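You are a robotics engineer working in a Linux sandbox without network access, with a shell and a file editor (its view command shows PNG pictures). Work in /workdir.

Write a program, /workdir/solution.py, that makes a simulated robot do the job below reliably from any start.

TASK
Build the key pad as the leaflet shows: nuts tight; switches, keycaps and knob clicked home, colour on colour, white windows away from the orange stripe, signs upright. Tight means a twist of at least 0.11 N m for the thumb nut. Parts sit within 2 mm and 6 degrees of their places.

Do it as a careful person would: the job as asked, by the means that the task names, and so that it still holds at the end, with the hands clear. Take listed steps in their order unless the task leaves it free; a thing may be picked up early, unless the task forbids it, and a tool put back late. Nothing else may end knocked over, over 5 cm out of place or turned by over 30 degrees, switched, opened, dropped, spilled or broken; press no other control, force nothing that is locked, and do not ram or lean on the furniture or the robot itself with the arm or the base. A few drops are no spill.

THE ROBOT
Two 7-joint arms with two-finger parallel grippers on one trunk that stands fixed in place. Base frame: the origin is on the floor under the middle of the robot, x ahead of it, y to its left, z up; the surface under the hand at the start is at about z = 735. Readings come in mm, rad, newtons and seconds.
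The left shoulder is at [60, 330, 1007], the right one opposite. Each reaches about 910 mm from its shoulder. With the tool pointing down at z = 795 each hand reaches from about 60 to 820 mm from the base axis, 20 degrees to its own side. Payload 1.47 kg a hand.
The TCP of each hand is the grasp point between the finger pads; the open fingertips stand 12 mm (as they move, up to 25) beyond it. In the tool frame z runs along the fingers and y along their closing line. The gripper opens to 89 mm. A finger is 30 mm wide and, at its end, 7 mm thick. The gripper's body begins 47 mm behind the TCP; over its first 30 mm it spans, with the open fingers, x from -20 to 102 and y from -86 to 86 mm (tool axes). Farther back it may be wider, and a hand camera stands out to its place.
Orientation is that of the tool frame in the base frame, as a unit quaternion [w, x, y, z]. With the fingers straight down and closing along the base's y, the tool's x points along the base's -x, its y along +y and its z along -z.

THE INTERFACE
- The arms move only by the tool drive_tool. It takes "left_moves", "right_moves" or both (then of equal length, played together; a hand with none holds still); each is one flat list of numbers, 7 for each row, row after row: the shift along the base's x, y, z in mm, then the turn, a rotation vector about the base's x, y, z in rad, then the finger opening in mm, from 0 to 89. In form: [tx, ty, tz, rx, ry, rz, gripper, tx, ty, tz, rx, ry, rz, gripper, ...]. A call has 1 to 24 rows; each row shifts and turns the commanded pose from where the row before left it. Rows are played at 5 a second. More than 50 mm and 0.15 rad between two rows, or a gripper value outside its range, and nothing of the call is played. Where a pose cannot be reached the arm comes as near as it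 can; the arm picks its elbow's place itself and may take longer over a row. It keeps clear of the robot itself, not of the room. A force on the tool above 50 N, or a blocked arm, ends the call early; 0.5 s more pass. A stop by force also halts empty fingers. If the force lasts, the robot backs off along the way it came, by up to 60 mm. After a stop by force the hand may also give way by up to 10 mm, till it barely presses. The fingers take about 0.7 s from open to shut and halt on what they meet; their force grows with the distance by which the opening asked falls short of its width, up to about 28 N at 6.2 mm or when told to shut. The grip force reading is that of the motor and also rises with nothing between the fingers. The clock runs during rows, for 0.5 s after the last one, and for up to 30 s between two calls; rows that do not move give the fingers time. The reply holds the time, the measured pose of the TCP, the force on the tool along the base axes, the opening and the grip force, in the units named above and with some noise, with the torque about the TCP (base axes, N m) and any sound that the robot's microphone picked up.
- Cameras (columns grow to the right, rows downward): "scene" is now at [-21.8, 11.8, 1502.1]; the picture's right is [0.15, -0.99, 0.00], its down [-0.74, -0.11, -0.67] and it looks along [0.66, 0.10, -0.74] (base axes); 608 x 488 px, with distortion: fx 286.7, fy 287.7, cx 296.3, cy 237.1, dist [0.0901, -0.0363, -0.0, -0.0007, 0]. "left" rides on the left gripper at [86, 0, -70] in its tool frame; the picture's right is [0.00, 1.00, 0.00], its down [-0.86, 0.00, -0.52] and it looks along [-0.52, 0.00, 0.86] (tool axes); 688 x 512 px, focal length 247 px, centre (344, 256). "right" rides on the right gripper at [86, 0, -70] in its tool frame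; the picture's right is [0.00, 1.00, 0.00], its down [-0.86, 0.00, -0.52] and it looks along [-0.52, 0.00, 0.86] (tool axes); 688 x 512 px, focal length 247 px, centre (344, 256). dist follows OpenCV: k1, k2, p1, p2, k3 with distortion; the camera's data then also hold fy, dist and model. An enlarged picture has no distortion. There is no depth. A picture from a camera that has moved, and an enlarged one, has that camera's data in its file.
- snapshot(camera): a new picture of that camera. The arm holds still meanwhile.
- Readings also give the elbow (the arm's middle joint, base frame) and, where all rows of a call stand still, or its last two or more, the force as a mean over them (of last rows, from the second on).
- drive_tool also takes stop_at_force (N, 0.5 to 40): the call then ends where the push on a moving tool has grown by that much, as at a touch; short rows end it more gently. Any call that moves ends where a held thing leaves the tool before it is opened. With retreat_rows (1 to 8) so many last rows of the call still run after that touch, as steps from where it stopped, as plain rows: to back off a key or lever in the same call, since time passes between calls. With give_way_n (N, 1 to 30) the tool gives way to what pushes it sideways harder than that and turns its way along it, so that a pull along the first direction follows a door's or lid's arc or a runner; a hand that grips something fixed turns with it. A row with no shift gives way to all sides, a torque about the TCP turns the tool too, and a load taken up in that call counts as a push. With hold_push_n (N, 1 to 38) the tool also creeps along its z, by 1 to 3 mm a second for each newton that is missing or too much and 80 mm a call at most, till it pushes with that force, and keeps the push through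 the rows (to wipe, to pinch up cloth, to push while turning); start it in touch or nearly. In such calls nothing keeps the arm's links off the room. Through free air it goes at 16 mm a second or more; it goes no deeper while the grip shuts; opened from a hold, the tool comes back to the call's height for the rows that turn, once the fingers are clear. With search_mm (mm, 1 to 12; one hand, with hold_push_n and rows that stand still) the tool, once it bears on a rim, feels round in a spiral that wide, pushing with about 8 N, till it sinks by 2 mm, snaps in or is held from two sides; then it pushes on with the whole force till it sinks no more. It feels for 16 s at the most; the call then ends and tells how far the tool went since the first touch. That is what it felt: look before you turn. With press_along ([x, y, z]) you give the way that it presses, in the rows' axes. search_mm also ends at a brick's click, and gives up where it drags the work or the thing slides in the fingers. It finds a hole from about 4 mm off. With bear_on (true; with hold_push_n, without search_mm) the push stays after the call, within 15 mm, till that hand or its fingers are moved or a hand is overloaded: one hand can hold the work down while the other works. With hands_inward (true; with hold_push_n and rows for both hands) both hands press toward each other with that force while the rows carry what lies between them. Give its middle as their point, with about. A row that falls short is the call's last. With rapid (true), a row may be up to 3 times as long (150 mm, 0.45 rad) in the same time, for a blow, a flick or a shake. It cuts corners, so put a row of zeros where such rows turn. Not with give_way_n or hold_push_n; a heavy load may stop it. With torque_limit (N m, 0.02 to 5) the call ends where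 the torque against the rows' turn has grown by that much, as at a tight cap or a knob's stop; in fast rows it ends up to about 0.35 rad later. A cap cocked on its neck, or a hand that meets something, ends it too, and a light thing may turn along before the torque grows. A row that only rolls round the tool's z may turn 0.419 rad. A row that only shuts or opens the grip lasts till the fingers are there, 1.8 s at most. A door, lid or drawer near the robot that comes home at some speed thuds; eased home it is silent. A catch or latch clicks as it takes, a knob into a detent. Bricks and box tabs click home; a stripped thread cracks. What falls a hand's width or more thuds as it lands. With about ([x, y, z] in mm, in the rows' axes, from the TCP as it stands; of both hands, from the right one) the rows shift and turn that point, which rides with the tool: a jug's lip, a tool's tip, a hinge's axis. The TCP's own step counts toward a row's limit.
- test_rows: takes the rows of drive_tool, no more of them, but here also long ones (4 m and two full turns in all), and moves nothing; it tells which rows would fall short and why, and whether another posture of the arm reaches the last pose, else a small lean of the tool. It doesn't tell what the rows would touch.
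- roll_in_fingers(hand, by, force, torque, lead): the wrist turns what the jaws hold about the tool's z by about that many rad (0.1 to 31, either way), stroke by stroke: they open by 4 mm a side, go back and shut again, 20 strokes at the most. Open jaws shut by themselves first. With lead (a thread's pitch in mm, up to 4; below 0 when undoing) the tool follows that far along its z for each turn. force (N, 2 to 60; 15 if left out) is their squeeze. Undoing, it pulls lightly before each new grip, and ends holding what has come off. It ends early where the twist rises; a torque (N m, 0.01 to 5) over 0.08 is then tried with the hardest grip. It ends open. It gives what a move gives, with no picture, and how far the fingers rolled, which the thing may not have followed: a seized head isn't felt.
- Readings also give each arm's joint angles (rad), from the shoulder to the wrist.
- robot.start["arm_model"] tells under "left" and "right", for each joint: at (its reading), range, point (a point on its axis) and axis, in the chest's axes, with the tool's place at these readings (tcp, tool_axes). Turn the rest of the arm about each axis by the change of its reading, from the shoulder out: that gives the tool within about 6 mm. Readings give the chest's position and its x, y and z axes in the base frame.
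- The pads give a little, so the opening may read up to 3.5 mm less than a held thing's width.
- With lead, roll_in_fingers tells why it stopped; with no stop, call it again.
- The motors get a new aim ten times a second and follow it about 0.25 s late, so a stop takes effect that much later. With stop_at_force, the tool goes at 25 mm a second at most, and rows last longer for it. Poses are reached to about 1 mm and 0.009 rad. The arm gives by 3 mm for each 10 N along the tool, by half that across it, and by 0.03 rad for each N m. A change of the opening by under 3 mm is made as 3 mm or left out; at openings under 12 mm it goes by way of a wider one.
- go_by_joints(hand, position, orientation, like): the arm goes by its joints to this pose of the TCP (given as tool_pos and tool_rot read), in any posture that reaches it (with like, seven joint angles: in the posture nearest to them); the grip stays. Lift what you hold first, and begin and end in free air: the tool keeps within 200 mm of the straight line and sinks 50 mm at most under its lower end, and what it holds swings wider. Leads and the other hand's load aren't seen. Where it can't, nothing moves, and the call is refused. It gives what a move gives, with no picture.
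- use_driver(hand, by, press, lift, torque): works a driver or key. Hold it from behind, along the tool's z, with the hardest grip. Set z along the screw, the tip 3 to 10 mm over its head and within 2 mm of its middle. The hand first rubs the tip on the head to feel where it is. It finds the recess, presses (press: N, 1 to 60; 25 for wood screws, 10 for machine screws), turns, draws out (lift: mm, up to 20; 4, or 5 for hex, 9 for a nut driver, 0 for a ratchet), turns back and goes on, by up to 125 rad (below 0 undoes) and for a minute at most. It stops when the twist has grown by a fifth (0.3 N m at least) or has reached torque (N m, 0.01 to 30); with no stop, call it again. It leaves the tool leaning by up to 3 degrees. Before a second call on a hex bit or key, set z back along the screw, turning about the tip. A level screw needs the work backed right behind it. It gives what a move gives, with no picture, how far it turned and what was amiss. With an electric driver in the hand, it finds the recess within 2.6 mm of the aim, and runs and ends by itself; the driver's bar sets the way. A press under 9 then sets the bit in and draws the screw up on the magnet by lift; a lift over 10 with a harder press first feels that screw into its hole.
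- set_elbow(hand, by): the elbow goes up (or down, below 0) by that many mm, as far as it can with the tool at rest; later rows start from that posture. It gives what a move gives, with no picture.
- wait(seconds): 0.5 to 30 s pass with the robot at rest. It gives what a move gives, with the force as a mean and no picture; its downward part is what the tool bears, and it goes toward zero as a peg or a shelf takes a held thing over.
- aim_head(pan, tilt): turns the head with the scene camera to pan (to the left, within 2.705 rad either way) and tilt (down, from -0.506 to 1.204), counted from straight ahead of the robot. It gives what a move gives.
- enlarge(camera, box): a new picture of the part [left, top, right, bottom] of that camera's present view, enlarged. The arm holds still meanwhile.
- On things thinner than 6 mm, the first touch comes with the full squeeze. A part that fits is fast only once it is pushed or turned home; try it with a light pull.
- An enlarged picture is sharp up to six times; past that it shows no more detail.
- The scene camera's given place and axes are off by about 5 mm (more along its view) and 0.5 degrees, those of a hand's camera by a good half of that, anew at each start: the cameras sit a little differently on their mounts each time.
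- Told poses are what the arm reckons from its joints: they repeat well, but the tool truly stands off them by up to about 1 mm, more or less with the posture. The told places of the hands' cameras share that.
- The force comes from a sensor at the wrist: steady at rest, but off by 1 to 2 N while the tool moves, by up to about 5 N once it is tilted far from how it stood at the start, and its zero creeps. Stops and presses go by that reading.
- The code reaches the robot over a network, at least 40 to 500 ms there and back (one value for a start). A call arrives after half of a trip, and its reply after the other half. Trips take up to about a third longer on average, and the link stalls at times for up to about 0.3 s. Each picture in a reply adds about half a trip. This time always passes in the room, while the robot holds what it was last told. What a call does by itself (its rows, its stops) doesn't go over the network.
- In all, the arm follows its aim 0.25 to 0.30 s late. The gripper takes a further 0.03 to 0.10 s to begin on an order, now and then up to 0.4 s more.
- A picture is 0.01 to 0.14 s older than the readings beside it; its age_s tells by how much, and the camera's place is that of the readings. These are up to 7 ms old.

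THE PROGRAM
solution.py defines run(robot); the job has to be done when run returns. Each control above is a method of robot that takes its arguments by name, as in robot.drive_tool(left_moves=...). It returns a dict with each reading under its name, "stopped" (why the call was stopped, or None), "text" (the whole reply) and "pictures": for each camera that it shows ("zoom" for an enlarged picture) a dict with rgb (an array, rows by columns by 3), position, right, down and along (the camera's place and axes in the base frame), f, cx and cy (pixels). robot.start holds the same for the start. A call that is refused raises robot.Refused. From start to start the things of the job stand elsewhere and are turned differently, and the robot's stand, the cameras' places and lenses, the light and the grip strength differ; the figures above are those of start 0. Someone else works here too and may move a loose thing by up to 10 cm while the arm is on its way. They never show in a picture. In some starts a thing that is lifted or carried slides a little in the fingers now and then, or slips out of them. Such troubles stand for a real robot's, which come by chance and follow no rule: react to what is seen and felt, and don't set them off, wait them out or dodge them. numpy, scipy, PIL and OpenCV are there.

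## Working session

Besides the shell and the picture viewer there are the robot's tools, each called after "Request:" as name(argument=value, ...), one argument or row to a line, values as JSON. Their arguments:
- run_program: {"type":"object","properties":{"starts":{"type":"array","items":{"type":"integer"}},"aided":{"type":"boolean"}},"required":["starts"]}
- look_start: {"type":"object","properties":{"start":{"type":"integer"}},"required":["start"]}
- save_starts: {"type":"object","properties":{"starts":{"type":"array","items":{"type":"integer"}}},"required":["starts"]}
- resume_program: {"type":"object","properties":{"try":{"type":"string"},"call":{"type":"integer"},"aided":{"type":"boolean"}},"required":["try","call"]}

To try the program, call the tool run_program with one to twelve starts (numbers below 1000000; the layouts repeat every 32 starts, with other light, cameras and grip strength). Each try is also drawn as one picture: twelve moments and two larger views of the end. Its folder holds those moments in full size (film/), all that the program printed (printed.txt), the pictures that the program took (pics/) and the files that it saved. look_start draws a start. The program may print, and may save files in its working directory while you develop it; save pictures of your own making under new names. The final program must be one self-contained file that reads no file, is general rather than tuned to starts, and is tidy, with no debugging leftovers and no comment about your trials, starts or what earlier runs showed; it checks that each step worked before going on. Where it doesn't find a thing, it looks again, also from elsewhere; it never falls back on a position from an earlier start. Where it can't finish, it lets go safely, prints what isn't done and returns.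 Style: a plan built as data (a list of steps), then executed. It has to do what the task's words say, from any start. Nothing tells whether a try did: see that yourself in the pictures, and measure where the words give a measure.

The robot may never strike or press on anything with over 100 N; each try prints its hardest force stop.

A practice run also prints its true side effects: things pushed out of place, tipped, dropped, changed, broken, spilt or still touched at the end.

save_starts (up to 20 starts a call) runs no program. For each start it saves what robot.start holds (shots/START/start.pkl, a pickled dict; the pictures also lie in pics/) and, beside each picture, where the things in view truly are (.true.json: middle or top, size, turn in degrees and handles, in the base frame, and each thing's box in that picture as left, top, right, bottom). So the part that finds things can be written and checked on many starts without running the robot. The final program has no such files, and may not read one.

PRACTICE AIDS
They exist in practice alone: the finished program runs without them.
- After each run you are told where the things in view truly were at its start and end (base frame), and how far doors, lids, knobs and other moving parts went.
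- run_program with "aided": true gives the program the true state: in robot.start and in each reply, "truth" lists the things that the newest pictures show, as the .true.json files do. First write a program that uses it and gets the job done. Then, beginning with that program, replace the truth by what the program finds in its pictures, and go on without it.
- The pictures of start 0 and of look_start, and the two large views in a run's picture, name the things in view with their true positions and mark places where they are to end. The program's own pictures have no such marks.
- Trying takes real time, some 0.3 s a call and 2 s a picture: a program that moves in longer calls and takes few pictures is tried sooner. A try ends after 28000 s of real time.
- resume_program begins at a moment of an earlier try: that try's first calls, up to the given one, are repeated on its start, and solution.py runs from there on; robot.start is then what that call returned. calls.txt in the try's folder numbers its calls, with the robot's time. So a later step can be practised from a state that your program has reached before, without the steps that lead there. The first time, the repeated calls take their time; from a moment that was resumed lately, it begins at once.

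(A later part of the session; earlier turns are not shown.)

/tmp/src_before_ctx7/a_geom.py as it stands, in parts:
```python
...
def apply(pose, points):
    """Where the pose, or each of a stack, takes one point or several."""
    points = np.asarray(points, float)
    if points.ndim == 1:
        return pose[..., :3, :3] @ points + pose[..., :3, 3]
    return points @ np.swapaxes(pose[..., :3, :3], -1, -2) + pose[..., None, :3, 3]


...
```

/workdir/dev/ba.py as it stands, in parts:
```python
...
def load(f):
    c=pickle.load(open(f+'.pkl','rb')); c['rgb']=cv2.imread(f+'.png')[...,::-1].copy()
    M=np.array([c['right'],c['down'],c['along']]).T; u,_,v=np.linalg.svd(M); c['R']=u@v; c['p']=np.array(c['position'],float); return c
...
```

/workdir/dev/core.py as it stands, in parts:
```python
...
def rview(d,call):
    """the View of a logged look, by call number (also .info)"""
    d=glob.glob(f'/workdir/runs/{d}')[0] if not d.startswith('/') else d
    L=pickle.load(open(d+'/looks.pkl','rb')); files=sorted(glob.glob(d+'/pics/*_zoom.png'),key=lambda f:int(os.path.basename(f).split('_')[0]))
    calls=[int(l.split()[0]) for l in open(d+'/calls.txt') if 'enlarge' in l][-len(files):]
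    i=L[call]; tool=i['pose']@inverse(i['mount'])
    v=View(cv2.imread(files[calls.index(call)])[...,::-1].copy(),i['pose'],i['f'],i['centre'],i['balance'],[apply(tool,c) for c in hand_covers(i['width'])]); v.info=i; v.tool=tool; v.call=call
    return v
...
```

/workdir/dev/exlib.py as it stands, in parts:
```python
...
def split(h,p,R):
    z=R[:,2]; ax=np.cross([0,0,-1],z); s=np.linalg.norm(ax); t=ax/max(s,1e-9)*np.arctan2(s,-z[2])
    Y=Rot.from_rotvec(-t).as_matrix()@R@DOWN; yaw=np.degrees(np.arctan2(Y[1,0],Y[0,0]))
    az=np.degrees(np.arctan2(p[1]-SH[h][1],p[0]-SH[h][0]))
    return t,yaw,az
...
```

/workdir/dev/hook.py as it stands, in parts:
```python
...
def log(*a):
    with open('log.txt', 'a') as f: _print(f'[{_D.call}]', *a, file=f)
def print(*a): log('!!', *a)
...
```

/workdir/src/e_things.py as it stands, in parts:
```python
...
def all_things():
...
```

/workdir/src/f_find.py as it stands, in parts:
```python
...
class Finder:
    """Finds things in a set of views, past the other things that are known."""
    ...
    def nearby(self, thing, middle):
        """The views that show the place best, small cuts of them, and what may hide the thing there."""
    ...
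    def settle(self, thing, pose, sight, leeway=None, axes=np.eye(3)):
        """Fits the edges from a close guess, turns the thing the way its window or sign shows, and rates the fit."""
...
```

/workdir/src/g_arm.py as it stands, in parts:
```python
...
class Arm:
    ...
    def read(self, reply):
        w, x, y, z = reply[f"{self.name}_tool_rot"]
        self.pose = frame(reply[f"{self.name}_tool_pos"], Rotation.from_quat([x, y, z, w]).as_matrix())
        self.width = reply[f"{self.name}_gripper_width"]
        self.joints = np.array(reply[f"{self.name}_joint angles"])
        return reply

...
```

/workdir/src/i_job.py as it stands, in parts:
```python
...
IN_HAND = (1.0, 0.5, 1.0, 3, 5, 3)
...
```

```bash
cd /workdir && cat > /tmp/k5.py <<'EOF'
exec(open('dev/core.py').read())
import collections
S=collections.defaultdict(list)
for f in glob.glob('runs/021*/log.txt')+glob.glob('runs/019*/log.txt'):
    for n,s,rest in re.findall(r'locate ([a-z ]+) [lr] s(\S+) (.*)',open(f).read()): S[n.split()[-1]+('@' if 'OFFSET' in rest else '')].append(float(s))
for k,v in sorted(S.items()): print(k,len(v),sorted(v)[:10])
H=collections.defaultdict(list); T=all_things()
for s in sys.argv[1:]:
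    d=f'021_start{s}'; L=pickle.load(open(f'runs/{d}/looks.pkl','rb'))
    for c in [c for c in L if L[c]['load']][::3]:
        v=rview(d,c); t=T[v.info['load']]; g=v.tool@v.info['grip']; F=Finder([v],[t])
        f=F.settle(t,g,F.nearby(t,apply(g,t.shape.middle)),IN_HAND,v.tool[:3,:3]); H[t.name.split()[-1]].append((round(float(f.support),2),int(s),c))
for k,v in sorted(H.items()): print(k,len(v),np.median([x[0] for x in v]),sorted(v)[:5])
EOF
OMP_NUM_THREADS=1 python /tmp/k5.py 7 9 13 14 35
```

```text
base 36 [0.98, 1.02, 1.08, 1.09, 1.11, 1.12, 1.13, 1.13, 1.2, 1.23]
board 18 [1.25, 1.28, 1.33, 1.35, 1.38, 1.39, 1.39, 1.4, 1.42, 1.42]
board@ 19 [1.05, 1.11, 1.24, 1.24, 1.29, 1.3, 1.34, 1.36, 1.37, 1.41]
keycap 103 [-0.12, 0.02, 1.53, 1.57, 1.59, 1.6, 1.61, 1.61, 1.61, 1.64]
keycap@ 162 [0.38, 0.94, 1.04, 1.06, 1.11, 1.12, 1.13, 1.14, 1.15, 1.16]
knob 21 [-1.0, 0.17, 0.51, 0.55, 0.56, 0.71, 0.76, 0.9, 0.91, 0.92]
knob@ 22 [0.86, 0.89, 0.89, 0.92, 0.94, 1.03, 1.05, 1.05, 1.05, 1.06]
nut 35 [1.18, 1.19, 1.23, 1.29, 1.3, 1.3, 1.3, 1.31, 1.32, 1.32]
nut@ 68 [0.74, 0.89, 0.89, 0.9, 0.93, 0.94, 0.99, 1.0, 1.0, 1.02]
plate 21 [1.1, 1.11, 1.23, 1.23, 1.25, 1.28, 1.3, 1.31, 1.31, 1.32]
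plate@ 17 [1.18, 1.19, 1.19, 1.19, 1.2, 1.21, 1.21, 1.22, 1.23, 1.24]
switch 261 [-0.07, 1.08, 1.11, 1.16, 1.16, 1.23, 1.26, 1.27, 1.28, 1.32]
switch@ 203 [0.82, 0.93, 0.93, 0.94, 0.95, 0.96, 0.96, 0.97, 0.98, 0.98]
base 5 0.8 [(0.76, 13, 51), (0.8, 7, 51), (0.8, 35, 51), (0.83, 14, 51), (0.84, 9, 51)]
board 4 0.76 [(0.74, 13, 100), (0.76, 7, 118), (0.76, 7, 163), (0.82, 14, 101)]
keycap 75 0.78 [(0.44, 13, 1021), (0.5, 13, 1012), (0.53, 13, 1028), (0.61, 14, 1101), (0.62, 9, 1311)]
knob 5 0.89 [(0.88, 9, 1352), (0.88, 35, 1427), (0.89, 7, 1279), (0.93, 14, 1565), (0.93, 35, 1420)]
nut 10 0.94 [(0.88, 9, 250), (0.9, 9, 144), (0.92, 13, 164), (0.92, 14, 368), (0.94, 7, 249)]
plate 7 0.87 [(0.85, 35, 108), (0.86, 9, 106), (0.86, 14, 218), (0.87, 7, 219), (0.89, 13, 134)]
switch 84 0.82 [(0.42, 35, 631), (0.45, 35, 326), (0.46, 14, 611), (0.67, 13, 843), (0.68, 7, 853)]
```

```bash
cd /workdir; wc -l src/*.py dev/*.py dev/*.sh; ls; ls runs 2>/dev/null | tail -5
```

```text
   116 src/a_geom.py
   149 src/b_shape.py
   150 src/c_models.py
   177 src/d_view.py
    93 src/e_things.py
   221 src/f_find.py
   149 src/g_arm.py
   294 src/h_plan.py
   446 src/i_job.py
    47 dev/ba.py
     7 dev/capg.py
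    73 dev/core.py
     5 dev/ed.py
    18 dev/ex1.py
    27 dev/ex10.py
    26 dev/ex2.py
    11 dev/ex3.py
    28 dev/ex4.py
    25 dev/ex5.py
    26 dev/ex6.py
    32 dev/ex7.py
    13 dev/ex8.py
    31 dev/ex9.py
    16 dev/exc.py
    88 dev/exlib.py
    40 dev/fingerfit.py
    70 dev/fitdims.py
   142 dev/hook.py
    31 dev/kin.py
    13 dev/lows.py
     6 dev/mkworld.py
    10 dev/mont.py
    22 dev/sum.py
    21 dev/tplan.py
    16 dev/tsurvey.py
    12 dev/vrel.py
     4 dev/lg.sh
     3 dev/mk.sh
     4 dev/r.sh
  2662 total
dev
pics
runs
shots
solution.py
src
start0
tl.py
021_start35
021_start5
021_start7
021_start8
021_start9
```

```bash
cd /workdir; cat src/i_job.py | head -420
```

```text
# ---------------------------------------------------------------- handling things

STATIONS = {"left": [(570, 500), (640, 290), (570, 70)], "right": [(640, -30), (570, -260)]}
SITE = np.array([430.0, 0.0])
IN_HAND = (1.0, 0.5, 1.0, 3, 5, 3)
ON_ITS_FEET = (2, 2, 0.4, 0.2, 0.2, 1)
AIMS = [(0, 0), (1, 0), (-1, 0), (0, 1), (0, -1), (2, 0), (-2, 0), (1, 1), (-1, -1), (1, -1), (-1, 1)]
STROKE, TWIST, LEAD = 2.8, 0.16, 0.8    # for the nuts: rad, N m, mm a turn


def lies_on(point, thing):
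    local = apply(inverse(thing.pose), point)
    return local[2] > 3 and np.all(np.abs(local[:2]) < thing.shape.corners.max(0)[:2] + 2)


class Hands:
    """Looks at things, takes them and puts them down."""

    def __init__(self, robot):
        self.robot, self.things = robot, all_things()
        self.arms = [Arm(robot, name) for name in STATIONS]
        self.base, self.outdated = self.things["base"], True
        self.shunned = []   # grasps that have failed
        self.offered = None     # the part that was last held over the base

    def relief(self, *left_out):
        held = [arm.load for arm in self.arms]
        return Relief([thing for thing in self.things.values() if thing not in (*left_out, *held)])

    def route(self, arm, goal, opening, *further):
        """A clear way to the goal, from where the arm also reaches the further poses, or None."""
        ways = islice(routes(arm, self.relief(), goal, opening), 3)
        return next((way for way in ways if arm.reaches([*way, *further])), None)

    def travel(self, arm, goals, opening):
        """Goes to the first of these poses to which there is a way."""
        for goal in islice(goals, 12):
            if way := self.route(arm, goal, opening):
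                return arm.go(*way, opening=opening)
        raise Setback(f"there is no way for the {arm.name} hand")

    def park(self, arm):
        if not arm.resting():
            self.travel(arm, [arm.rest], arm.opening)
        if arm.wound_up():
            arm.unwind()

    def call(self, arm):
        """Gives one arm the table to itself."""
        for other in self.arms:
            if other is not arm or arm.wound_up():
                self.park(other)
        return arm

    def survey(self):
        """Finds all things from above."""
        views, axes = [], leaned(180.0, 25.0)
        for arm in sorted(self.arms, key=Arm.resting):
            pictures = []
            for station in STATIONS[self.call(arm).name]:
                eye = np.r_[station + RANDOM.uniform(-25, 25, 2) * (arm.balance is not None), 1120]
                self.travel(arm, [frame(eye - axes @ CAMERA[:3, 3], axes)], OPEN)
                pictures.append(arm.overlook())
            if arm.balance is None:
                arm.calibrate(pictures)
            views += map(arm.view, pictures)
        finder = Finder(views, self.things.values())
        for thing in self.things.values():
            if not thing.shape.fine:
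                fit = finder.search(thing, WORK_AREA, self.guesses(thing))
                self.follow(thing, fit.pose if fit.score >= thing.kind.good else None)
        guesses = {thing: self.guesses(thing) for thing in self.things.values() if thing.shape.fine}
        for thing in guesses:
            thing.pose = None
        for demand, thing in product((1, 0.7), guesses):
            if thing.pose is None and (fit := finder.search(thing, WORK_AREA, guesses[thing])).score >= demand * thing.kind.good:
                thing.pose = fit.pose
        self.outdated = False

    def guesses(self, thing):
        """Where the thing was last, and its place on the base if it has been over that."""
        return [thing.pose, self.base.pose @ thing.place if thing is self.offered and self.base.pose is not None else None]

    def riders(self, host):
        """The small parts that lie on a large one."""
        held = [arm.load for arm in self.arms]
        return [thing for thing in self.things.values()
                if thing.shape.fine and thing not in held and thing.pose is not None and lies_on(thing.middle, host)]

    def follow(self, host, pose):
        """Notes a large thing's new pose. What lies on it has gone along."""
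        if host.pose is not None and pose is not None:
            for rider in self.riders(host):
                rider.pose = pose @ inverse(host.pose) @ rider.pose
        host.pose = pose

    def close_views(self, arm, point, fine):
        """Two views of a place, from different sides."""
        views, (distance, span) = [], (170, 110) if fine else (230, 260)
        for _ in range(2):
            sights = [unit(view.eye - point) for view in views]
            self.travel(arm, viewpoints(arm, self.relief(), point, distance, sights), OPEN)
            views.append(arm.look(point, span))
        return views

    def refit(self, host, views, screens, needed=True):
        """Follows a small shift of the base or a tray. If it is needed and not there, the table is out of date."""
        pose = frame(np.r_[host.pose[:2, 3], TABLE], rot_z(yaw_of(host.pose)))
        pose, support = max((refine(host.shape, start, views, (1.5, 1.2, 1, 0.7), ON_ITS_FEET, screens=screens)
                             for start in (pose, shoved(host.shape, pose, views, screens))), key=lambda fit: fit[1])
        if support > (0.5 if host is self.base else 0.33):
            self.follow(host, pose)
        elif needed:
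            self.outdated = True
            raise Setback(f"the {host.name} is not where it was")

    def locate(self, arm, thing):
        """Finds the thing exactly, and its neighbours with it."""
        middle = thing.middle
        views = self.close_views(arm, middle, thing.shape.fine)
        finder = Finder(views, self.things.values())
        near = [other for other in finder.others(thing) if norm(other.middle - middle) < other.shape.radius + 35]
        for host in near:
            if host.kind in (BASE, TRAY):
                self.refit(host, views, [other.placed() for other in (thing, *near) if other is not host],
                           host is self.base and thing.shape.fine and lies_on(middle, host))
        fit = finder.search(thing, middle[:2] + np.array([[-45.0], [45.0]]), self.guesses(thing))
        if fit.score < thing.kind.good:
            self.outdated = True
            raise Setback(f"the {thing.name} is not where it was")
        thing.pose, thing.turn_known = fit.pose, fit.turn_known
        for other in near:
            if other.shape.fine and (fit := finder.fit(other, other.pose)).score >= other.kind.good:
                other.pose = fit.pose

    def choose_grasp(self, arm, thing, offers):
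        """The best grasp to which the arm has a way, with that way."""
        tried = list(self.shunned)
        for grasp in islice(ranked_grasps(thing, arm, self.relief(thing), offers), 3000):
            if all(turn_between(grasp.tool, tool) > 12 or norm(grasp.tool[:3, 3] - tool[:3, 3]) > 25 for tool in tried):
                if way := self.route(arm, shifted(grasp.tool, 35 * way_in(grasp.tool)), grasp.opening, grasp.tool):
                    return grasp, way
                tried.append(grasp.tool)
                if len(tried) > len(self.shunned) + 10:
                    break
        self.coax(arm, thing)
        raise Setback(f"the {arm.name} hand had no grasp on the {thing.name}")

    def coax(self, arm, thing):
        """Pushes a part that is hemmed in a little way."""
        for tool, stroke in pushes(thing, arm, self.relief(thing))[:8]:
            if way := self.route(arm, shifted(tool, 35 * UP), 0, tool, shifted(tool, stroke)):
                arm.go(*way, opening=0)
                arm.go(tool, shift=3, stop_at_force=5)
                arm.move(shifted(tool, stroke), shift=3, stop_at_force=8)
                return arm.move(shifted(arm.pose, -stroke / 10), shifted(arm.pose, 35 * UP - stroke / 10), shift=12)

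    def take(self, arm, thing, offers):
        """Takes up a thing that has just been located."""
        seen, thing.pose = thing.pose, self.relief(thing).rested(thing)
        grasp, way = self.choose_grasp(arm, thing, offers)
        arm.go(*way, opening=grasp.opening)
        view = arm.look(thing.middle, 70 if thing.shape.fine else 260)
        screens = [other.placed() for other in self.things.values() if other is not thing and other.pose is not None]
        seen, support = refine(thing.shape, seen, [view], (3, 2, 1.2, 0.8), (1, 1, 0.5, 1, 1, 1), screens=screens)
        if support < 0.25:
            self.outdated = True
            raise Setback(f"the {thing.name} is no longer there")
        tool = shifted(grasp.tool, apply(seen, thing.shape.middle) - thing.middle)
        grip, out = gripped(thing, grasp.hold, grasp.tool), way_in(tool)
        self.shunned.append(tool)
        if not arm.move(shifted(tool, 9 * out), stop_at_force=8)["stopped"]:
            arm.move(tool, shift=1.5, stop_at_force=5)
        short = (arm.pose[:3, 3] - tool[:3, 3]) @ out
        if short > 2.5:
            raise Setback(f"the fingers met something on the way to the {thing.name}")
        arm.jaws(grasp.width - 10)
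        if not -5 < arm.width - grasp.width < 8:
            arm.jaws(grasp.opening)
            raise Setback(f"the fingers did not close on the {thing.name}")
        grip = shifted(grip, apply(inverse(arm.pose), tool[:3, 3]) * [1, 0, 1])
        if arm.move(shifted(arm.pose, 35 * UP), shift=5, stop_at_force=20 if thing is self.base else 5)["stopped"] or not arm.holding():
            arm.jaws(grasp.opening)
            raise Setback(f"the {thing.name} did not come along")
        arm.load, arm.grip = thing, grip
        self.shunned = []
        self.in_hand(arm, arm.look(apply(arm.pose @ arm.grip, thing.shape.middle), 50 if thing.shape.fine else 260))

    def in_hand(self, arm, view):
        """The held thing's pose in the tool's frame, as a view shows it. If it has slid, that becomes its grip."""
        thing, tool = arm.load, arm.pose
        finder, guess = Finder([view], [thing]), tool @ arm.grip
        fit = finder.settle(thing, guess, finder.nearby(thing, apply(guess, thing.shape.middle)), IN_HAND, tool[:3, :3])
        slid = finder.fit(thing, guess)
        if slid.score > max(fit.score + 0.15, thing.kind.good):
            fit = slid
        if fit.support < 0.35:
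            return arm.grip
        if thing.kind.symmetry == 4 and not fit.turn_known:
            fit.pose = min(fit.pose @ QUARTERS, key=lambda pose: turn_between(pose, guess))
        if fit is slid:
            arm.grip = inverse(tool) @ fit.pose
        return inverse(tool) @ fit.pose

    def goals(self, arm, offers):
        """The places for the held thing, best first."""
        relief, width = self.relief(), round(arm.width + 0.5)
        for offer in offers:
            yield from islice(seatings(arm, relief, arm.grip, width, offer, slack=1), 4)
        yield from layings(arm, relief, width, (470, 230 if arm.load.kind is SWITCH else 230 * arm.side))

    def put(self, arm, offers):
        """Puts the held thing into the best place that it can go to. Gives that goal."""
        for goal in self.goals(arm, offers):
            tool = goal.pose @ inverse(arm.grip)
            beside = goal.host and not arm.load.shape.fine    # from right above, a large part hides its seat
            if way := self.route(arm, shifted(tool, [75 * bool(beside), 0, goal.seat.entry + 22]), arm.opening, tool):
                self.offered = arm.load if goal.host is self.base else self.offered
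                arm.go(*way, sweep=8 if arm.load.shape.fine else 4, shift=45 if arm.load.shape.fine else 20)
                self.lower(arm, goal)
                self.let_go(arm)
                return goal
        raise Setback(f"there is no place for the {arm.load.name}")

    def line_up(self, arm, goal, aim):
        """Brings the held thing right over its seat, watching both. Gives its pose in the tool's frame."""
        thing, grip, over = arm.load, arm.grip, np.r_[aim, goal.seat.entry + 2]
        for _ in range(5):
            thing.pose = arm.pose @ grip
            if goal.host:
                view = arm.look((thing.middle + goal.pose[:3, 3]) / 2, 90 if thing.shape.fine else 260)
                grip = self.in_hand(arm, view)
                thing.pose = arm.pose @ grip
                if thing.shape.fine or norm(thing.pose[:2, 3] - goal.pose[:2, 3]) > 50:
                    self.refit(goal.host, [view], [thing.placed()])
            miss = goal.pose[:3, 3] + over - thing.pose[:3, 3]
            if norm(miss[:2]) < (0.6 if goal.host else 3) and abs(miss[2]) < 2:
                break
            pose = goal.pose if thing.kind.symmetry or not goal.host else frame(goal.pose[:3, 3], rot_z(yaw_of(thing.pose)))
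            if turn_between(pose, thing.pose) > 15:
                raise Setback(f"the {thing.name} has turned in the fingers")
            tool = shifted(pose, over) @ inverse(grip)
            arm.go(*[shifted(tool, -miss[2] * UP)] * int(norm(miss[:2]) > 5), tool, shift=15)
        return grip

    def lower(self, arm, goal):
        """Lowers the held thing until its seat has it; after a miss it tries a little to the side."""
        for aside in AIMS if goal.host else AIMS[:1]:
            grip = self.line_up(arm, goal, arm.pose[:2, :2] @ aside)
            start = arm.pose
            depth = (start @ grip)[2, 3] - goal.pose[2, 3] - goal.rise + (1 if goal.host else 2.5)
            arm.move(shifted(start, -depth * UP), shift=1, stop_at_force=5)
            if not arm.holding():
                raise Setback(f"the {arm.load.name} has slipped out")
            if (arm.pose @ grip)[2, 3] - goal.pose[2, 3] < goal.seat.caught:
                return
            arm.go(start)
        raise Setback(f"the {arm.load.name} does not go into its place")

    def let_go(self, arm):
        arm.load.pose, arm.load = arm.pose @ arm.grip, None
        arm.jaws(arm.width + 6)
        arm.go(shifted(arm.pose, 35 * way_in(arm.pose)), shift=12)

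    def recover(self):
        """Gets the hands up and empty."""
        for arm in self.arms:
            arm.read(self.robot.wait(seconds=0.5))
            if arm.load and not arm.holding():
                fall = self.relief().above(apply(arm.pose @ arm.grip, arm.load.shape.corners), 0).min()
                arm.load.pose, arm.load = shifted(arm.pose @ arm.grip, -max(fall, 0) * UP), None
            if self.relief().room(arm.pose, arm.width, 6) < 20:
                if not arm.load:
                    arm.move(shifted(arm.pose, 35 * way_in(arm.pose)), shift=12)
                elif arm.move(shifted(arm.pose, 35 * UP), shift=5, stop_at_force=20 if arm.load is self.base else 5)["stopped"]:
                    self.let_go(arm)
            if arm.load:
                self.put(self.call(arm), [])

    def leave(self, arm):
        """Brings an arm to rest. What it still holds is first set down where it is."""
        if arm.load:
            arm.move(shifted(arm.pose, (TABLE - arm.pose[2, 3]) * UP), shift=3, stop_at_force=5)
            self.let_go(arm)
        self.park(arm)


# ---------------------------------------------------------------- the job

class Builder(Hands):
    """Each action does one handling of a thing, and tells whether its step is done."""

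    def __init__(self, robot):
        super().__init__(robot)
        self.misses = 0
        self.trust = 0.0    # how high the step's part may seem to stand, after what was felt in fastening it

    def attend(self, thing):
        """Calls the nearer arm, or now and then the other, and has it locate the thing."""
        near, far = sorted(self.arms, key=lambda arm: max(norm(arm.shoulder - thing.middle), 640) + 10 * arm.resting())
        arm = self.call(far if self.misses % 3 == 2 and norm(far.shoulder - thing.middle) < 850 else near)
        self.locate(arm, thing)
        return arm

    def clear(self, carrier, but=None):
        """Takes one small part off a large one that it lies on. Tells whether there was none."""
        for rider in self.riders(carrier):
            if rider is not but:
                arm = self.attend(rider)
                if lies_on(rider.middle, carrier):
                    self.take(arm, rider, [])
                    self.put(arm, [])
                return False
        return True

    def offers(self, thing):
        turns = frame(axes=rot_z(YAWS))
        offers = [Goal(thing.place @ turns[:1 if thing.kind.symmetry else None], thing.kind.seat, self.base, 100)]
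        tray = self.things["switch tray"]
        if thing.kind is SWITCH and tray.pose is not None:
            holes = raised(np.array(FOAM_HOLES), FOAM_TOP + 4.5)
            holes = holes[self.relief(thing).above(apply(tray.pose, holes), 12) > 0]
            offers.append(Goal((frame(holes)[:, None] @ turns).reshape(-1, 4, 4), IN_FOAM, tray, 70))
        return offers[not thing.turn_known:]

    def offset(self, thing):
        """How far the thing is from its place: sideways, upward, and in degrees."""
        pose = inverse(self.base.pose @ thing.place) @ thing.pose
        turned = turn_between(QUARTERS[:1 if thing.turn_known else 4], pose).min() if thing.kind.symmetry else tilt_of(pose)
        return norm(pose[:2, 3]), pose[2, 3], turned

    def draw_near(self, base):
        """Brings the base to a free spot that both hands reach."""
        if not self.clear(base):
            return False
        arm = self.attend(base)
        spots, free = self.relief(base).open_spots()
        spot = spots[np.argmin(norm(spots[:, :2] - SITE) + 10 * np.maximum(110 - free, 0))]
        if norm(base.pose[:3, 3] - spot) < 40:
            return True
        offers = [Goal(frame([spot], rot_z(-90.0)), BASE.seat, worth=100)]
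        self.take(arm, base, offers)
        self.put(arm, offers)
        return False

    def install(self, thing, fasten=None):
        if not (self.clear(self.base, thing) and (thing.shape.fine or self.clear(thing))):
            return False
        arm = self.attend(thing)
        aside, above, turned = self.offset(thing)
        if (self.trust and above < self.trust and aside < 3 if fasten else max(aside, above) < 4.5) and turned < 6:
            self.base.shape.add(self.things.pop(thing.name).shape, thing.place).done()
            return True
        if fasten and aside < 3 and above < thing.kind.seat.caught + 1 and turned < 12:
            self.trust = min(self.trust + fasten(arm, thing), 2.5)
        else:
            self.trust, offers = 0.0, self.offers(thing)
            self.take(arm, thing, offers)
            self.put(arm, offers)
        return False

    def over(self, arm, thing, tips, opening, roll=0):
        """Brings the hand over a part's place, closing across the pad. Gives its pose with the fingertips at that height."""
        point = apply(self.base.pose @ thing.place, [0, 0, tips + tip(opening)])
        tools = frame(point, attitude(yaw_of(self.base.pose) + np.array([90, 270])))
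        self.travel(arm, shifted(tools[np.argsort(np.abs(arm.roll(tools) - roll))], 25 * UP), opening)
        return tools[turn_between(tools, arm.pose).argmin()]

    def press(self, arm, thing):
        """Presses a part with the shut fingers, harder each time, until it clicks."""
        arm.go(self.over(arm, thing, thing.shape.corners[:, 2].max() + self.offset(thing)[1] + 2, 0), shift=12)
        clicked = any(arm.play([[0.0] * 7] * 8, hold_push_n=force).get("heard") for force in (12, 24, 36))
        arm.move(shifted(arm.pose, 36 * UP), shift=12)
        return 2.5 if clicked else 0.6

    def tighten(self, arm, nut):
        """Rolls a nut down its stud until the twist says that it is tight. The hand turns back above the knob's shaft."""
        gap = max(self.offset(nut)[1], 0)
        tool = self.over(arm, nut, gap + 7.5, 28, 80)
        for _ in range(28):
            arm.go(shifted(tool, 14 * UP))
            arm.go(tool, shift=5, stop_at_force=10)
            reply = arm.read(self.robot.roll_in_fingers(hand=arm.name, by=STROKE, force=15, torque=TWIST, lead=LEAD))
            drift, width = arm.pose[:3, 3] - tool[:3, 3], arm.width
            arm.go(shifted(arm.pose, 14 * UP), opening=max(width, 28), shift=7)
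            if not 24 < width < 33 or norm(drift) > 6:
                break
            if "rose to the torque" in reply["text"]:
                arm.go(shifted(arm.pose, 20 * UP))
                return 2.0
            sink = min(gap, LEAD * STROKE / (2 * np.pi))
            gap, tool = gap - sink, shifted(tool, np.r_[drift[:2] / 2, -sink])
        raise Setback(f"the {nut.name} does not get tight")

    def lay(self, thing):
        return self.install(thing)

    def screw(self, thing):
        return self.install(thing, self.tighten)

    def click(self, thing):
        return self.install(thing, self.press)

    def carry_out(self, action, name):
        """Repeats an action until its step is done, looking over the table again where that is needed."""
        thing, self.misses, self.trust = self.things[name], 0, 0.0
        for _ in range(40):
            try:
                if self.misses:
                    self.recover()
                if self.outdated or thing.pose is None or self.base.pose is None:
                    self.survey()
                if thing.pose is None or self.base.pose is None:
                    raise Setback("it was not found, or the base was not")
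                if action(self, thing):
                    return True
            except (Setback, self.robot.Refused) as trouble:
                print(f"{name}: {trouble}")
```

```bash
cd /workdir; sed -n 420,450p src/i_job.py; cat src/f_find.py
```

```text
                print(f"{name}: {trouble}")
                self.misses += 1
                self.outdated |= self.misses % 3 == 0
                if self.misses > 12:
                    break
        return False

    def finish(self):
        for action in (self.recover, *(partial(self.leave, arm) for arm in self.arms)):
            try:
                action()
            except (Setback, self.robot.Refused) as trouble:
                print(trouble)


PLAN = [(Builder.draw_near, "base"), (Builder.lay, "board"), (Builder.lay, "plate"),
        (Builder.screw, "left nut"), (Builder.screw, "right nut"),
        *((Builder.click, f"{colour} switch") for colour in KEYS),
        *((Builder.click, f"{colour} keycap") for colour in KEYS),
        (Builder.click, "knob")]


def run(robot):
    builder = Builder(robot)
    left = list(dropwhile(lambda step: builder.carry_out(*step), PLAN))
    builder.finish()
    print("Not done: " + ", ".join(f"{action.__name__} {name}" for action, name in left) if left else "The key pad is built.")
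# ---------------------------------------------------------------- finding things in pictures

RANDOM = np.random.default_rng(0)
QUARTERS = frame(axes=rot_z(np.arange(4) * 90.0))


def paint_fits(view, poses, shape, looks):
    fits = view.paints[(looks[..., 3].astype(int), *view.cells(apply(poses, looks[..., :3] + shape.middle)))]
    return np.where(looks[..., 4] > 0, fits, -0.5 * np.maximum(fits, 0))


def likeness(thing, poses, views):
    """How well the thing, at each of a stack of poses, explains the paints and edges in the views."""
    shape, total = thing.shape, 0
    for view in views:
        sights = unit(((view.eye - apply(poses, shape.middle))[:, None] @ poses[:, :3, :3])[:, 0])
        aspects, index = np.unique(ASPECT_TREE.query(sights)[1], return_inverse=True)
        looks, edges = (np.array(part)[index] for part in zip(*map(shape.aspect, aspects)))
        total += 2 * thing.kind.colour * paint_fits(view, poses, shape, looks).mean(1)
        total += view.edges_fit(poses, edges[..., :3] + shape.middle, edges[..., 3:])
    return total / len(views)


def shoved(shape, pose, views, screens):
    """The pose, slid and turned a little on the table to where the views show most of the shape's edges."""
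    shown = [(view, index[::len(index) // 150 + 1]) for view in views if len(index := view.shown(shape, pose, screens)) > 9]
    if not shown:
        return pose
    steps = np.array(list(product(*[np.linspace(-9, 9, 25)] * 2, [0], [0], [0], np.radians(np.arange(-3, 4)))))
    poses = nudged(pose, steps, shape.points[shown[0][1]].mean(0))
    scores = -0.003 * norm(steps * [1, 1, 1, 1, 1, 150])
    for view, index in shown:
        points = apply(pose, shape.points[index])
        cut = view.around(points.mean(0), norm(points - points.mean(0)).max() + 10, 0.5)
        scores += cut.edges_fit(poses, shape.points[index], shape.tangents[index]) / len(shown)
    return poses[scores.argmax()]


def painted(shape, pose, views):
    """From a close sampling of one pose: how well all its paints fit, and how well its main paint does."""
    looks = np.array([shape.look(unit(apply(inverse(pose), view.eye) - shape.middle), 4000) for view in views])
    fits = np.array([paint_fits(view, pose, shape, look) for view, look in zip(views, looks)])
    main = (looks[..., 3] == shape.paint) & (looks[..., 4] > 0) & (fits != 0)
    return 2 * fits.mean(), fits[main].sum() / (main.sum() + 50)


def marking(shape, pose, views):
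    """How well the window or sign agrees with the views, up to 1, at each further quarter turn."""
    points, shades = shape.face
    shifts = raised(np.array(list(product(np.arange(-3, 4) * 0.25, repeat=2))), 0)
    scores = [np.zeros(4)]
    for view in views:
        eye = apply(inverse(pose), view.eye)
        seen = view.sees(apply(pose, points)) & ~shape.hides(points, eye)
        if seen.mean() > 0.35 and unit(eye)[2] > 0.25:
            tones = view.tone[view.cells(apply(pose, points[seen] + shifts[:, None]))].mean(-1)
            tones, wanted = (unit(a - a.mean(1, keepdims=True)) for a in (tones, shades[:, seen]))
            scores.append((tones @ wanted.T).max(0))
    return np.sum(scores, axis=0) / max(len(scores) - 1, 1)


def climb(thing, poses, views, rounds):
    """Lets the likeliest poses climb by random steps. A round is (poses kept, tries for each, step size)."""
    spread, scores = thing.kind.leeway, likeness(thing, poses, views)
    for kept, tries, size in rounds:
        poses = poses[np.argsort(-scores)[:kept]]
        steps = RANDOM.normal(size=(len(poses), tries, 6)) * np.r_[spread[:3], np.radians(spread[3:])] * size
        steps *= RANDOM.uniform(size=(len(poses), tries, 1))
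        steps[:, 0] = 0
        tried = nudged(np.repeat(poses, tries, axis=0), steps.reshape(-1, 6), thing.shape.middle)
        scores = likeness(thing, tried, views)
        best = scores.reshape(-1, tries).argmax(1) + tries * np.arange(len(poses))
        poses, scores = tried[best], scores[best]
    return poses[np.argsort(-scores)]


def tumbled(shape, middle, count, spread):
    """Random poses about a middle, a third of them upright."""
    axes = Rotation.random(count, RANDOM).as_matrix()
    axes[::3] = rot_z(RANDOM.uniform(0, 360, len(axes[::3])))
    return frame(middle + RANDOM.normal(size=(count, 3)) * spread - axes @ shape.middle, axes)


@dataclass
class Fit:
    pose: np.ndarray
    score: float = -1.0
    support: float = 0.0        # the part of the score that comes from its edges
    turn_known: bool = True     # false where no view shows its window or sign clearly


class Finder:
    """Finds things in a set of views, past the other things that are known."""

    def __init__(self, views, things):
        self.views, self.things, self.maps = views, things, {}

    def others(self, thing):
        return [other for other in self.things if other is not thing and other.pose is not None]

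    def decoys(self, thing):
        """The corners of what could be taken for the thing: the leaflet's pictures, and all in its own paint."""
        return [apply(other.pose, corners) for other in self.others(thing) for corners, _, paint, _ in other.shape.solids
                if (other.name == "leaflet" and paint == 0) or (paint == thing.shape.paint and paint > WOOD)]

    def overhead(self, area, height, pitch):
        """Paints and edges of all views on one level grid, whose rows run against y."""
        key = area.tobytes(), height, pitch
        if key not in self.maps:
            covers = [apply(thing.pose, thing.shape.solids[-1][0]) for thing in self.things
                      if thing.name == "leaflet" and thing.pose is not None]
            paints = edges = seen = 0
            for view in self.views:
                top = view.recast(np.diag([1, -1, -1]), np.array([area[0, 0], area[1, 1], height]), pitch,
                                  (area[1] - area[0]) / pitch, covers)
                paints, edges, seen = paints + np.maximum(top.paints, 0), edges + top.edges, seen + top.clear
            self.maps = {key: (np.concatenate([paints, [edges.real, edges.imag]]) / np.maximum(seen, 1.5)).astype(np.float32)}
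        return self.maps[key]

    def sweep(self, thing, area, count, floor):
        """The likeliest upright poses on a floor, with the thing's middle in the area, each with its score."""
        shape, pitch = thing.shape, 1.5 if thing.shape.fine else 3.0
        rim = int(1.1 * shape.radius / pitch) + 2
        wide = area + [[-rim * pitch], [rim * pitch]]
        maps = self.overhead(wide, floor + thing.kind.level, pitch).copy()
        for corners in self.decoys(thing):
            hull = cv2.convexHull(((corners[:, :2] - [wide[0, 0], wide[1, 1]]) * [1, -1] / pitch).astype(np.int32))
            cv2.polylines(cv2.fillConvexPoly(maps[shape.paint], hull, 0), [hull], True, 0, 3)
        looks, edges = shape.aspect(0)
        looks = looks[looks[:, 3] == shape.paint] if shape.fine else looks[::3]
        stress = 8.0 if thing.kind.symmetry == 4 else thing.kind.colour
        yaws = {0: [0], 4: [0, 30, 60], 1: range(0, 360, 5)}[thing.kind.symmetry]
        rows, columns = np.array(maps.shape[1:]) - 2 * rim
        scores = np.zeros((len(yaws), rows, columns), np.float32)
        for score, axes in zip(scores, rot_z(np.array(yaws, float))):
            ways = (unit(edges[:, 3:] @ axes.T) @ [1, -1j, 0]) ** 2 / len(edges)
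            cells = np.rint(np.vstack([looks[:, :3], edges[:, :3], edges[:, :3]]) @ axes.T * [1, -1, 0] / pitch).astype(int) + rim
            layers = np.r_[looks[:, 3], [-2] * len(edges), [-1] * len(edges)].astype(int)
            weights = np.r_[stress * (3 * looks[:, 4] - 1) / len(looks), ways.real, ways.imag].astype(np.float32)
            for (u, v, _), layer, weight in zip(cells, layers, weights):
                score += weight * maps[layer, v:v + rows, u:u + columns]
        found, best = [], scores.max(0)
        for other in self.others(thing):
            if shape.fine and other.shape.fine:
                u, v = (other.middle[:2] - [area[0, 0], area[1, 1]]) * [1, -1] / pitch
                cv2.circle(best, (int(u), int(v)), int(10 / pitch), -9, -1)
        for _ in range(count):
            v, u = np.unravel_index(best.argmax(), best.shape)
            axes = rot_z(float(yaws[scores[:, v, u].argmax()]))
            middle = np.array([area[0, 0] + u * pitch, area[1, 1] - v * pitch, floor + thing.kind.rest + shape.middle[2]])
            found.append((frame(middle - axes @ shape.middle, axes), float(best[v, u])))
            cv2.circle(best, (int(u), int(v)), int(min(shape.radius, 40) / pitch), -9, -1)
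        return [(pose, score) for pose, score in found if score > -9]

    def nearby(self, thing, middle):
        """The views that show the place best, small cuts of them, and what may hide the thing there."""
        shape = thing.shape
        ring = middle + raised(circle(0, 0, shape.radius, 8), 0)
        shown = [view.sees(ring).mean() * np.sqrt(view.scale(middle)) * unit(view.eye - middle)[2] for view in self.views]
        views = [self.views[k] for k in np.argsort(shown)[::-1][:3] if shown[k] > 0.4 * max(shown)]
        reach, pitch = (2.2 * shape.radius, 0.4) if shape.fine else (1.4 * shape.radius, shape.radius / 70)
        screens = [other.placed() for other in self.others(thing) if norm(other.middle - middle) < other.shape.radius + reach]
        covers = [corners for corners in self.decoys(thing) if norm(corners.mean(0) - middle) > 17]
        covers += [solid[0] for screen in screens for solid in screen.solids if solid[0][:, 2].min() > middle[2] + 2]
        cuts = [view.around(middle, reach, max(pitch, 0.8 / view.scale(middle)), covers) for view in views]
        return views, cuts, screens

    def settle(self, thing, pose, sight, leeway=None, axes=np.eye(3)):
        """Fits the edges from a close guess, turns the thing the way its window or sign shows, and rates the fit."""
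        (views, cuts, screens), shape, kind = sight, thing.shape, thing.kind
        reaches = (2, 1.2, 0.8) if shape.fine else (6, 4, 2.5, 1.5, 1)
        pose, support = refine(shape, pose, views, reaches, leeway or kind.leeway, axes, screens=screens)
        marks, turn_known = [0.0], True
        if kind.symmetry == 4:
            marks = marking(shape, pose, views)
            turn_known = marks.max() > max(0.7, np.sort(marks)[-2] + 0.02)
            pose = pose @ QUARTERS[marks.argmax() * (marks.max() > 0.4)]
            pose, support = refine(shape, pose, views, (0.8, 0.5), leeway or kind.leeway, axes, screens=screens)
        core = apply(pose, shape.middle) + raised(circle(0, 0, 10, 4), 1.5)
        buried = shape.fine and any(screen.hides(core, core[0] + 999 * UP).sum() > 1 for screen in screens)
        if not views or buried or apply(pose, shape.corners)[:, 2].min() < TABLE - 6:
            return Fit(pose)
        facing = sum(len(shape.seen_edges(apply(inverse(pose), view.eye))) for view in views)
        support *= min(1, 2 * sum(len(view.shown(shape, pose, screens)) for view in views) / facing) if shape.fine else 1
        paint, colour = painted(shape, pose, cuts)
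        return Fit(pose, support + kind.colour * (paint + min(colour, 0)) + 0.4 * max(max(marks) - 0.4, 0), support, turn_known)

    def fit(self, thing, guess):
        """The thing's pose near a rough guess, however it lies."""
        shape, middle = thing.shape, apply(guess, thing.shape.middle)
        sight = _, cuts, _ = self.nearby(thing, middle)
        if not cuts:
            return Fit(guess)
        if shape.fine:
            rough = climb(thing, tumbled(shape, middle, 600, [2.5, 2.5, 5]), cuts, [(20, 15, 1.3), (10, 30, 1)])
            poses = np.concatenate([tumbled(shape, apply(rough[0], shape.middle), 2000, 1), rough, [guess]])
            poses = climb(thing, poses, cuts, [(120, 10, 0.8), (60, 20, 0.6), (30, 30, 0.4), (15, 40, 0.25)])
        else:
            poses = np.array([guess, nudged(guess, np.r_[0, 0, 0, np.pi * guess[:3, 2]], shape.middle)])
            poses = climb(thing, poses.repeat(6, axis=0), cuts, [(12, 25, 2), (12, 25, 1.4), (8, 40, 1), (5, 50, 0.5)])
        apart = [pose for k, pose in enumerate(poses) if all(angle(pose[:3, 2], other[:3, 2]) > 12 for other in poses[:k])]
        return max((self.settle(thing, pose, sight) for pose in apart[:4] + [poses[1], guess]), key=lambda fit: fit.score)

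    def search(self, thing, area, guesses):
        """The best fit of the thing at a guess, where it is more readily believed, or anywhere in an area.

        A small part that is not on the table or in a tray is also searched for as high up as the key pad.
        """
        good, guesses = thing.kind.good, [guess for guess in guesses if guess is not None]
        best = max([Fit(None)] + [self.fit(thing, guess) for guess in guesses], key=lambda fit: fit.score)
        for floor, enough in [(TABLE, good + 0.25), (TABLE + 22, good), (TABLE + 36, good)][:3 if thing.shape.fine else 1]:
            found = self.sweep(thing, area, 10 if thing.shape.fine else 2, floor) if best.score < enough else []
            for pose, promise in found:
                if best.score < good or promise > 0.7 * found[0][1]:
                    best = max(best, self.fit(thing, pose), key=lambda fit: fit.score)
        if best.score > 0 and any(norm(best.pose[:3, 3] - guess[:3, 3]) < 3 and angle(best.pose[:3, 2], guess[:3, 2]) < 10
                                  for guess in guesses[:1]):
            best.score += 0.2
        return best
```

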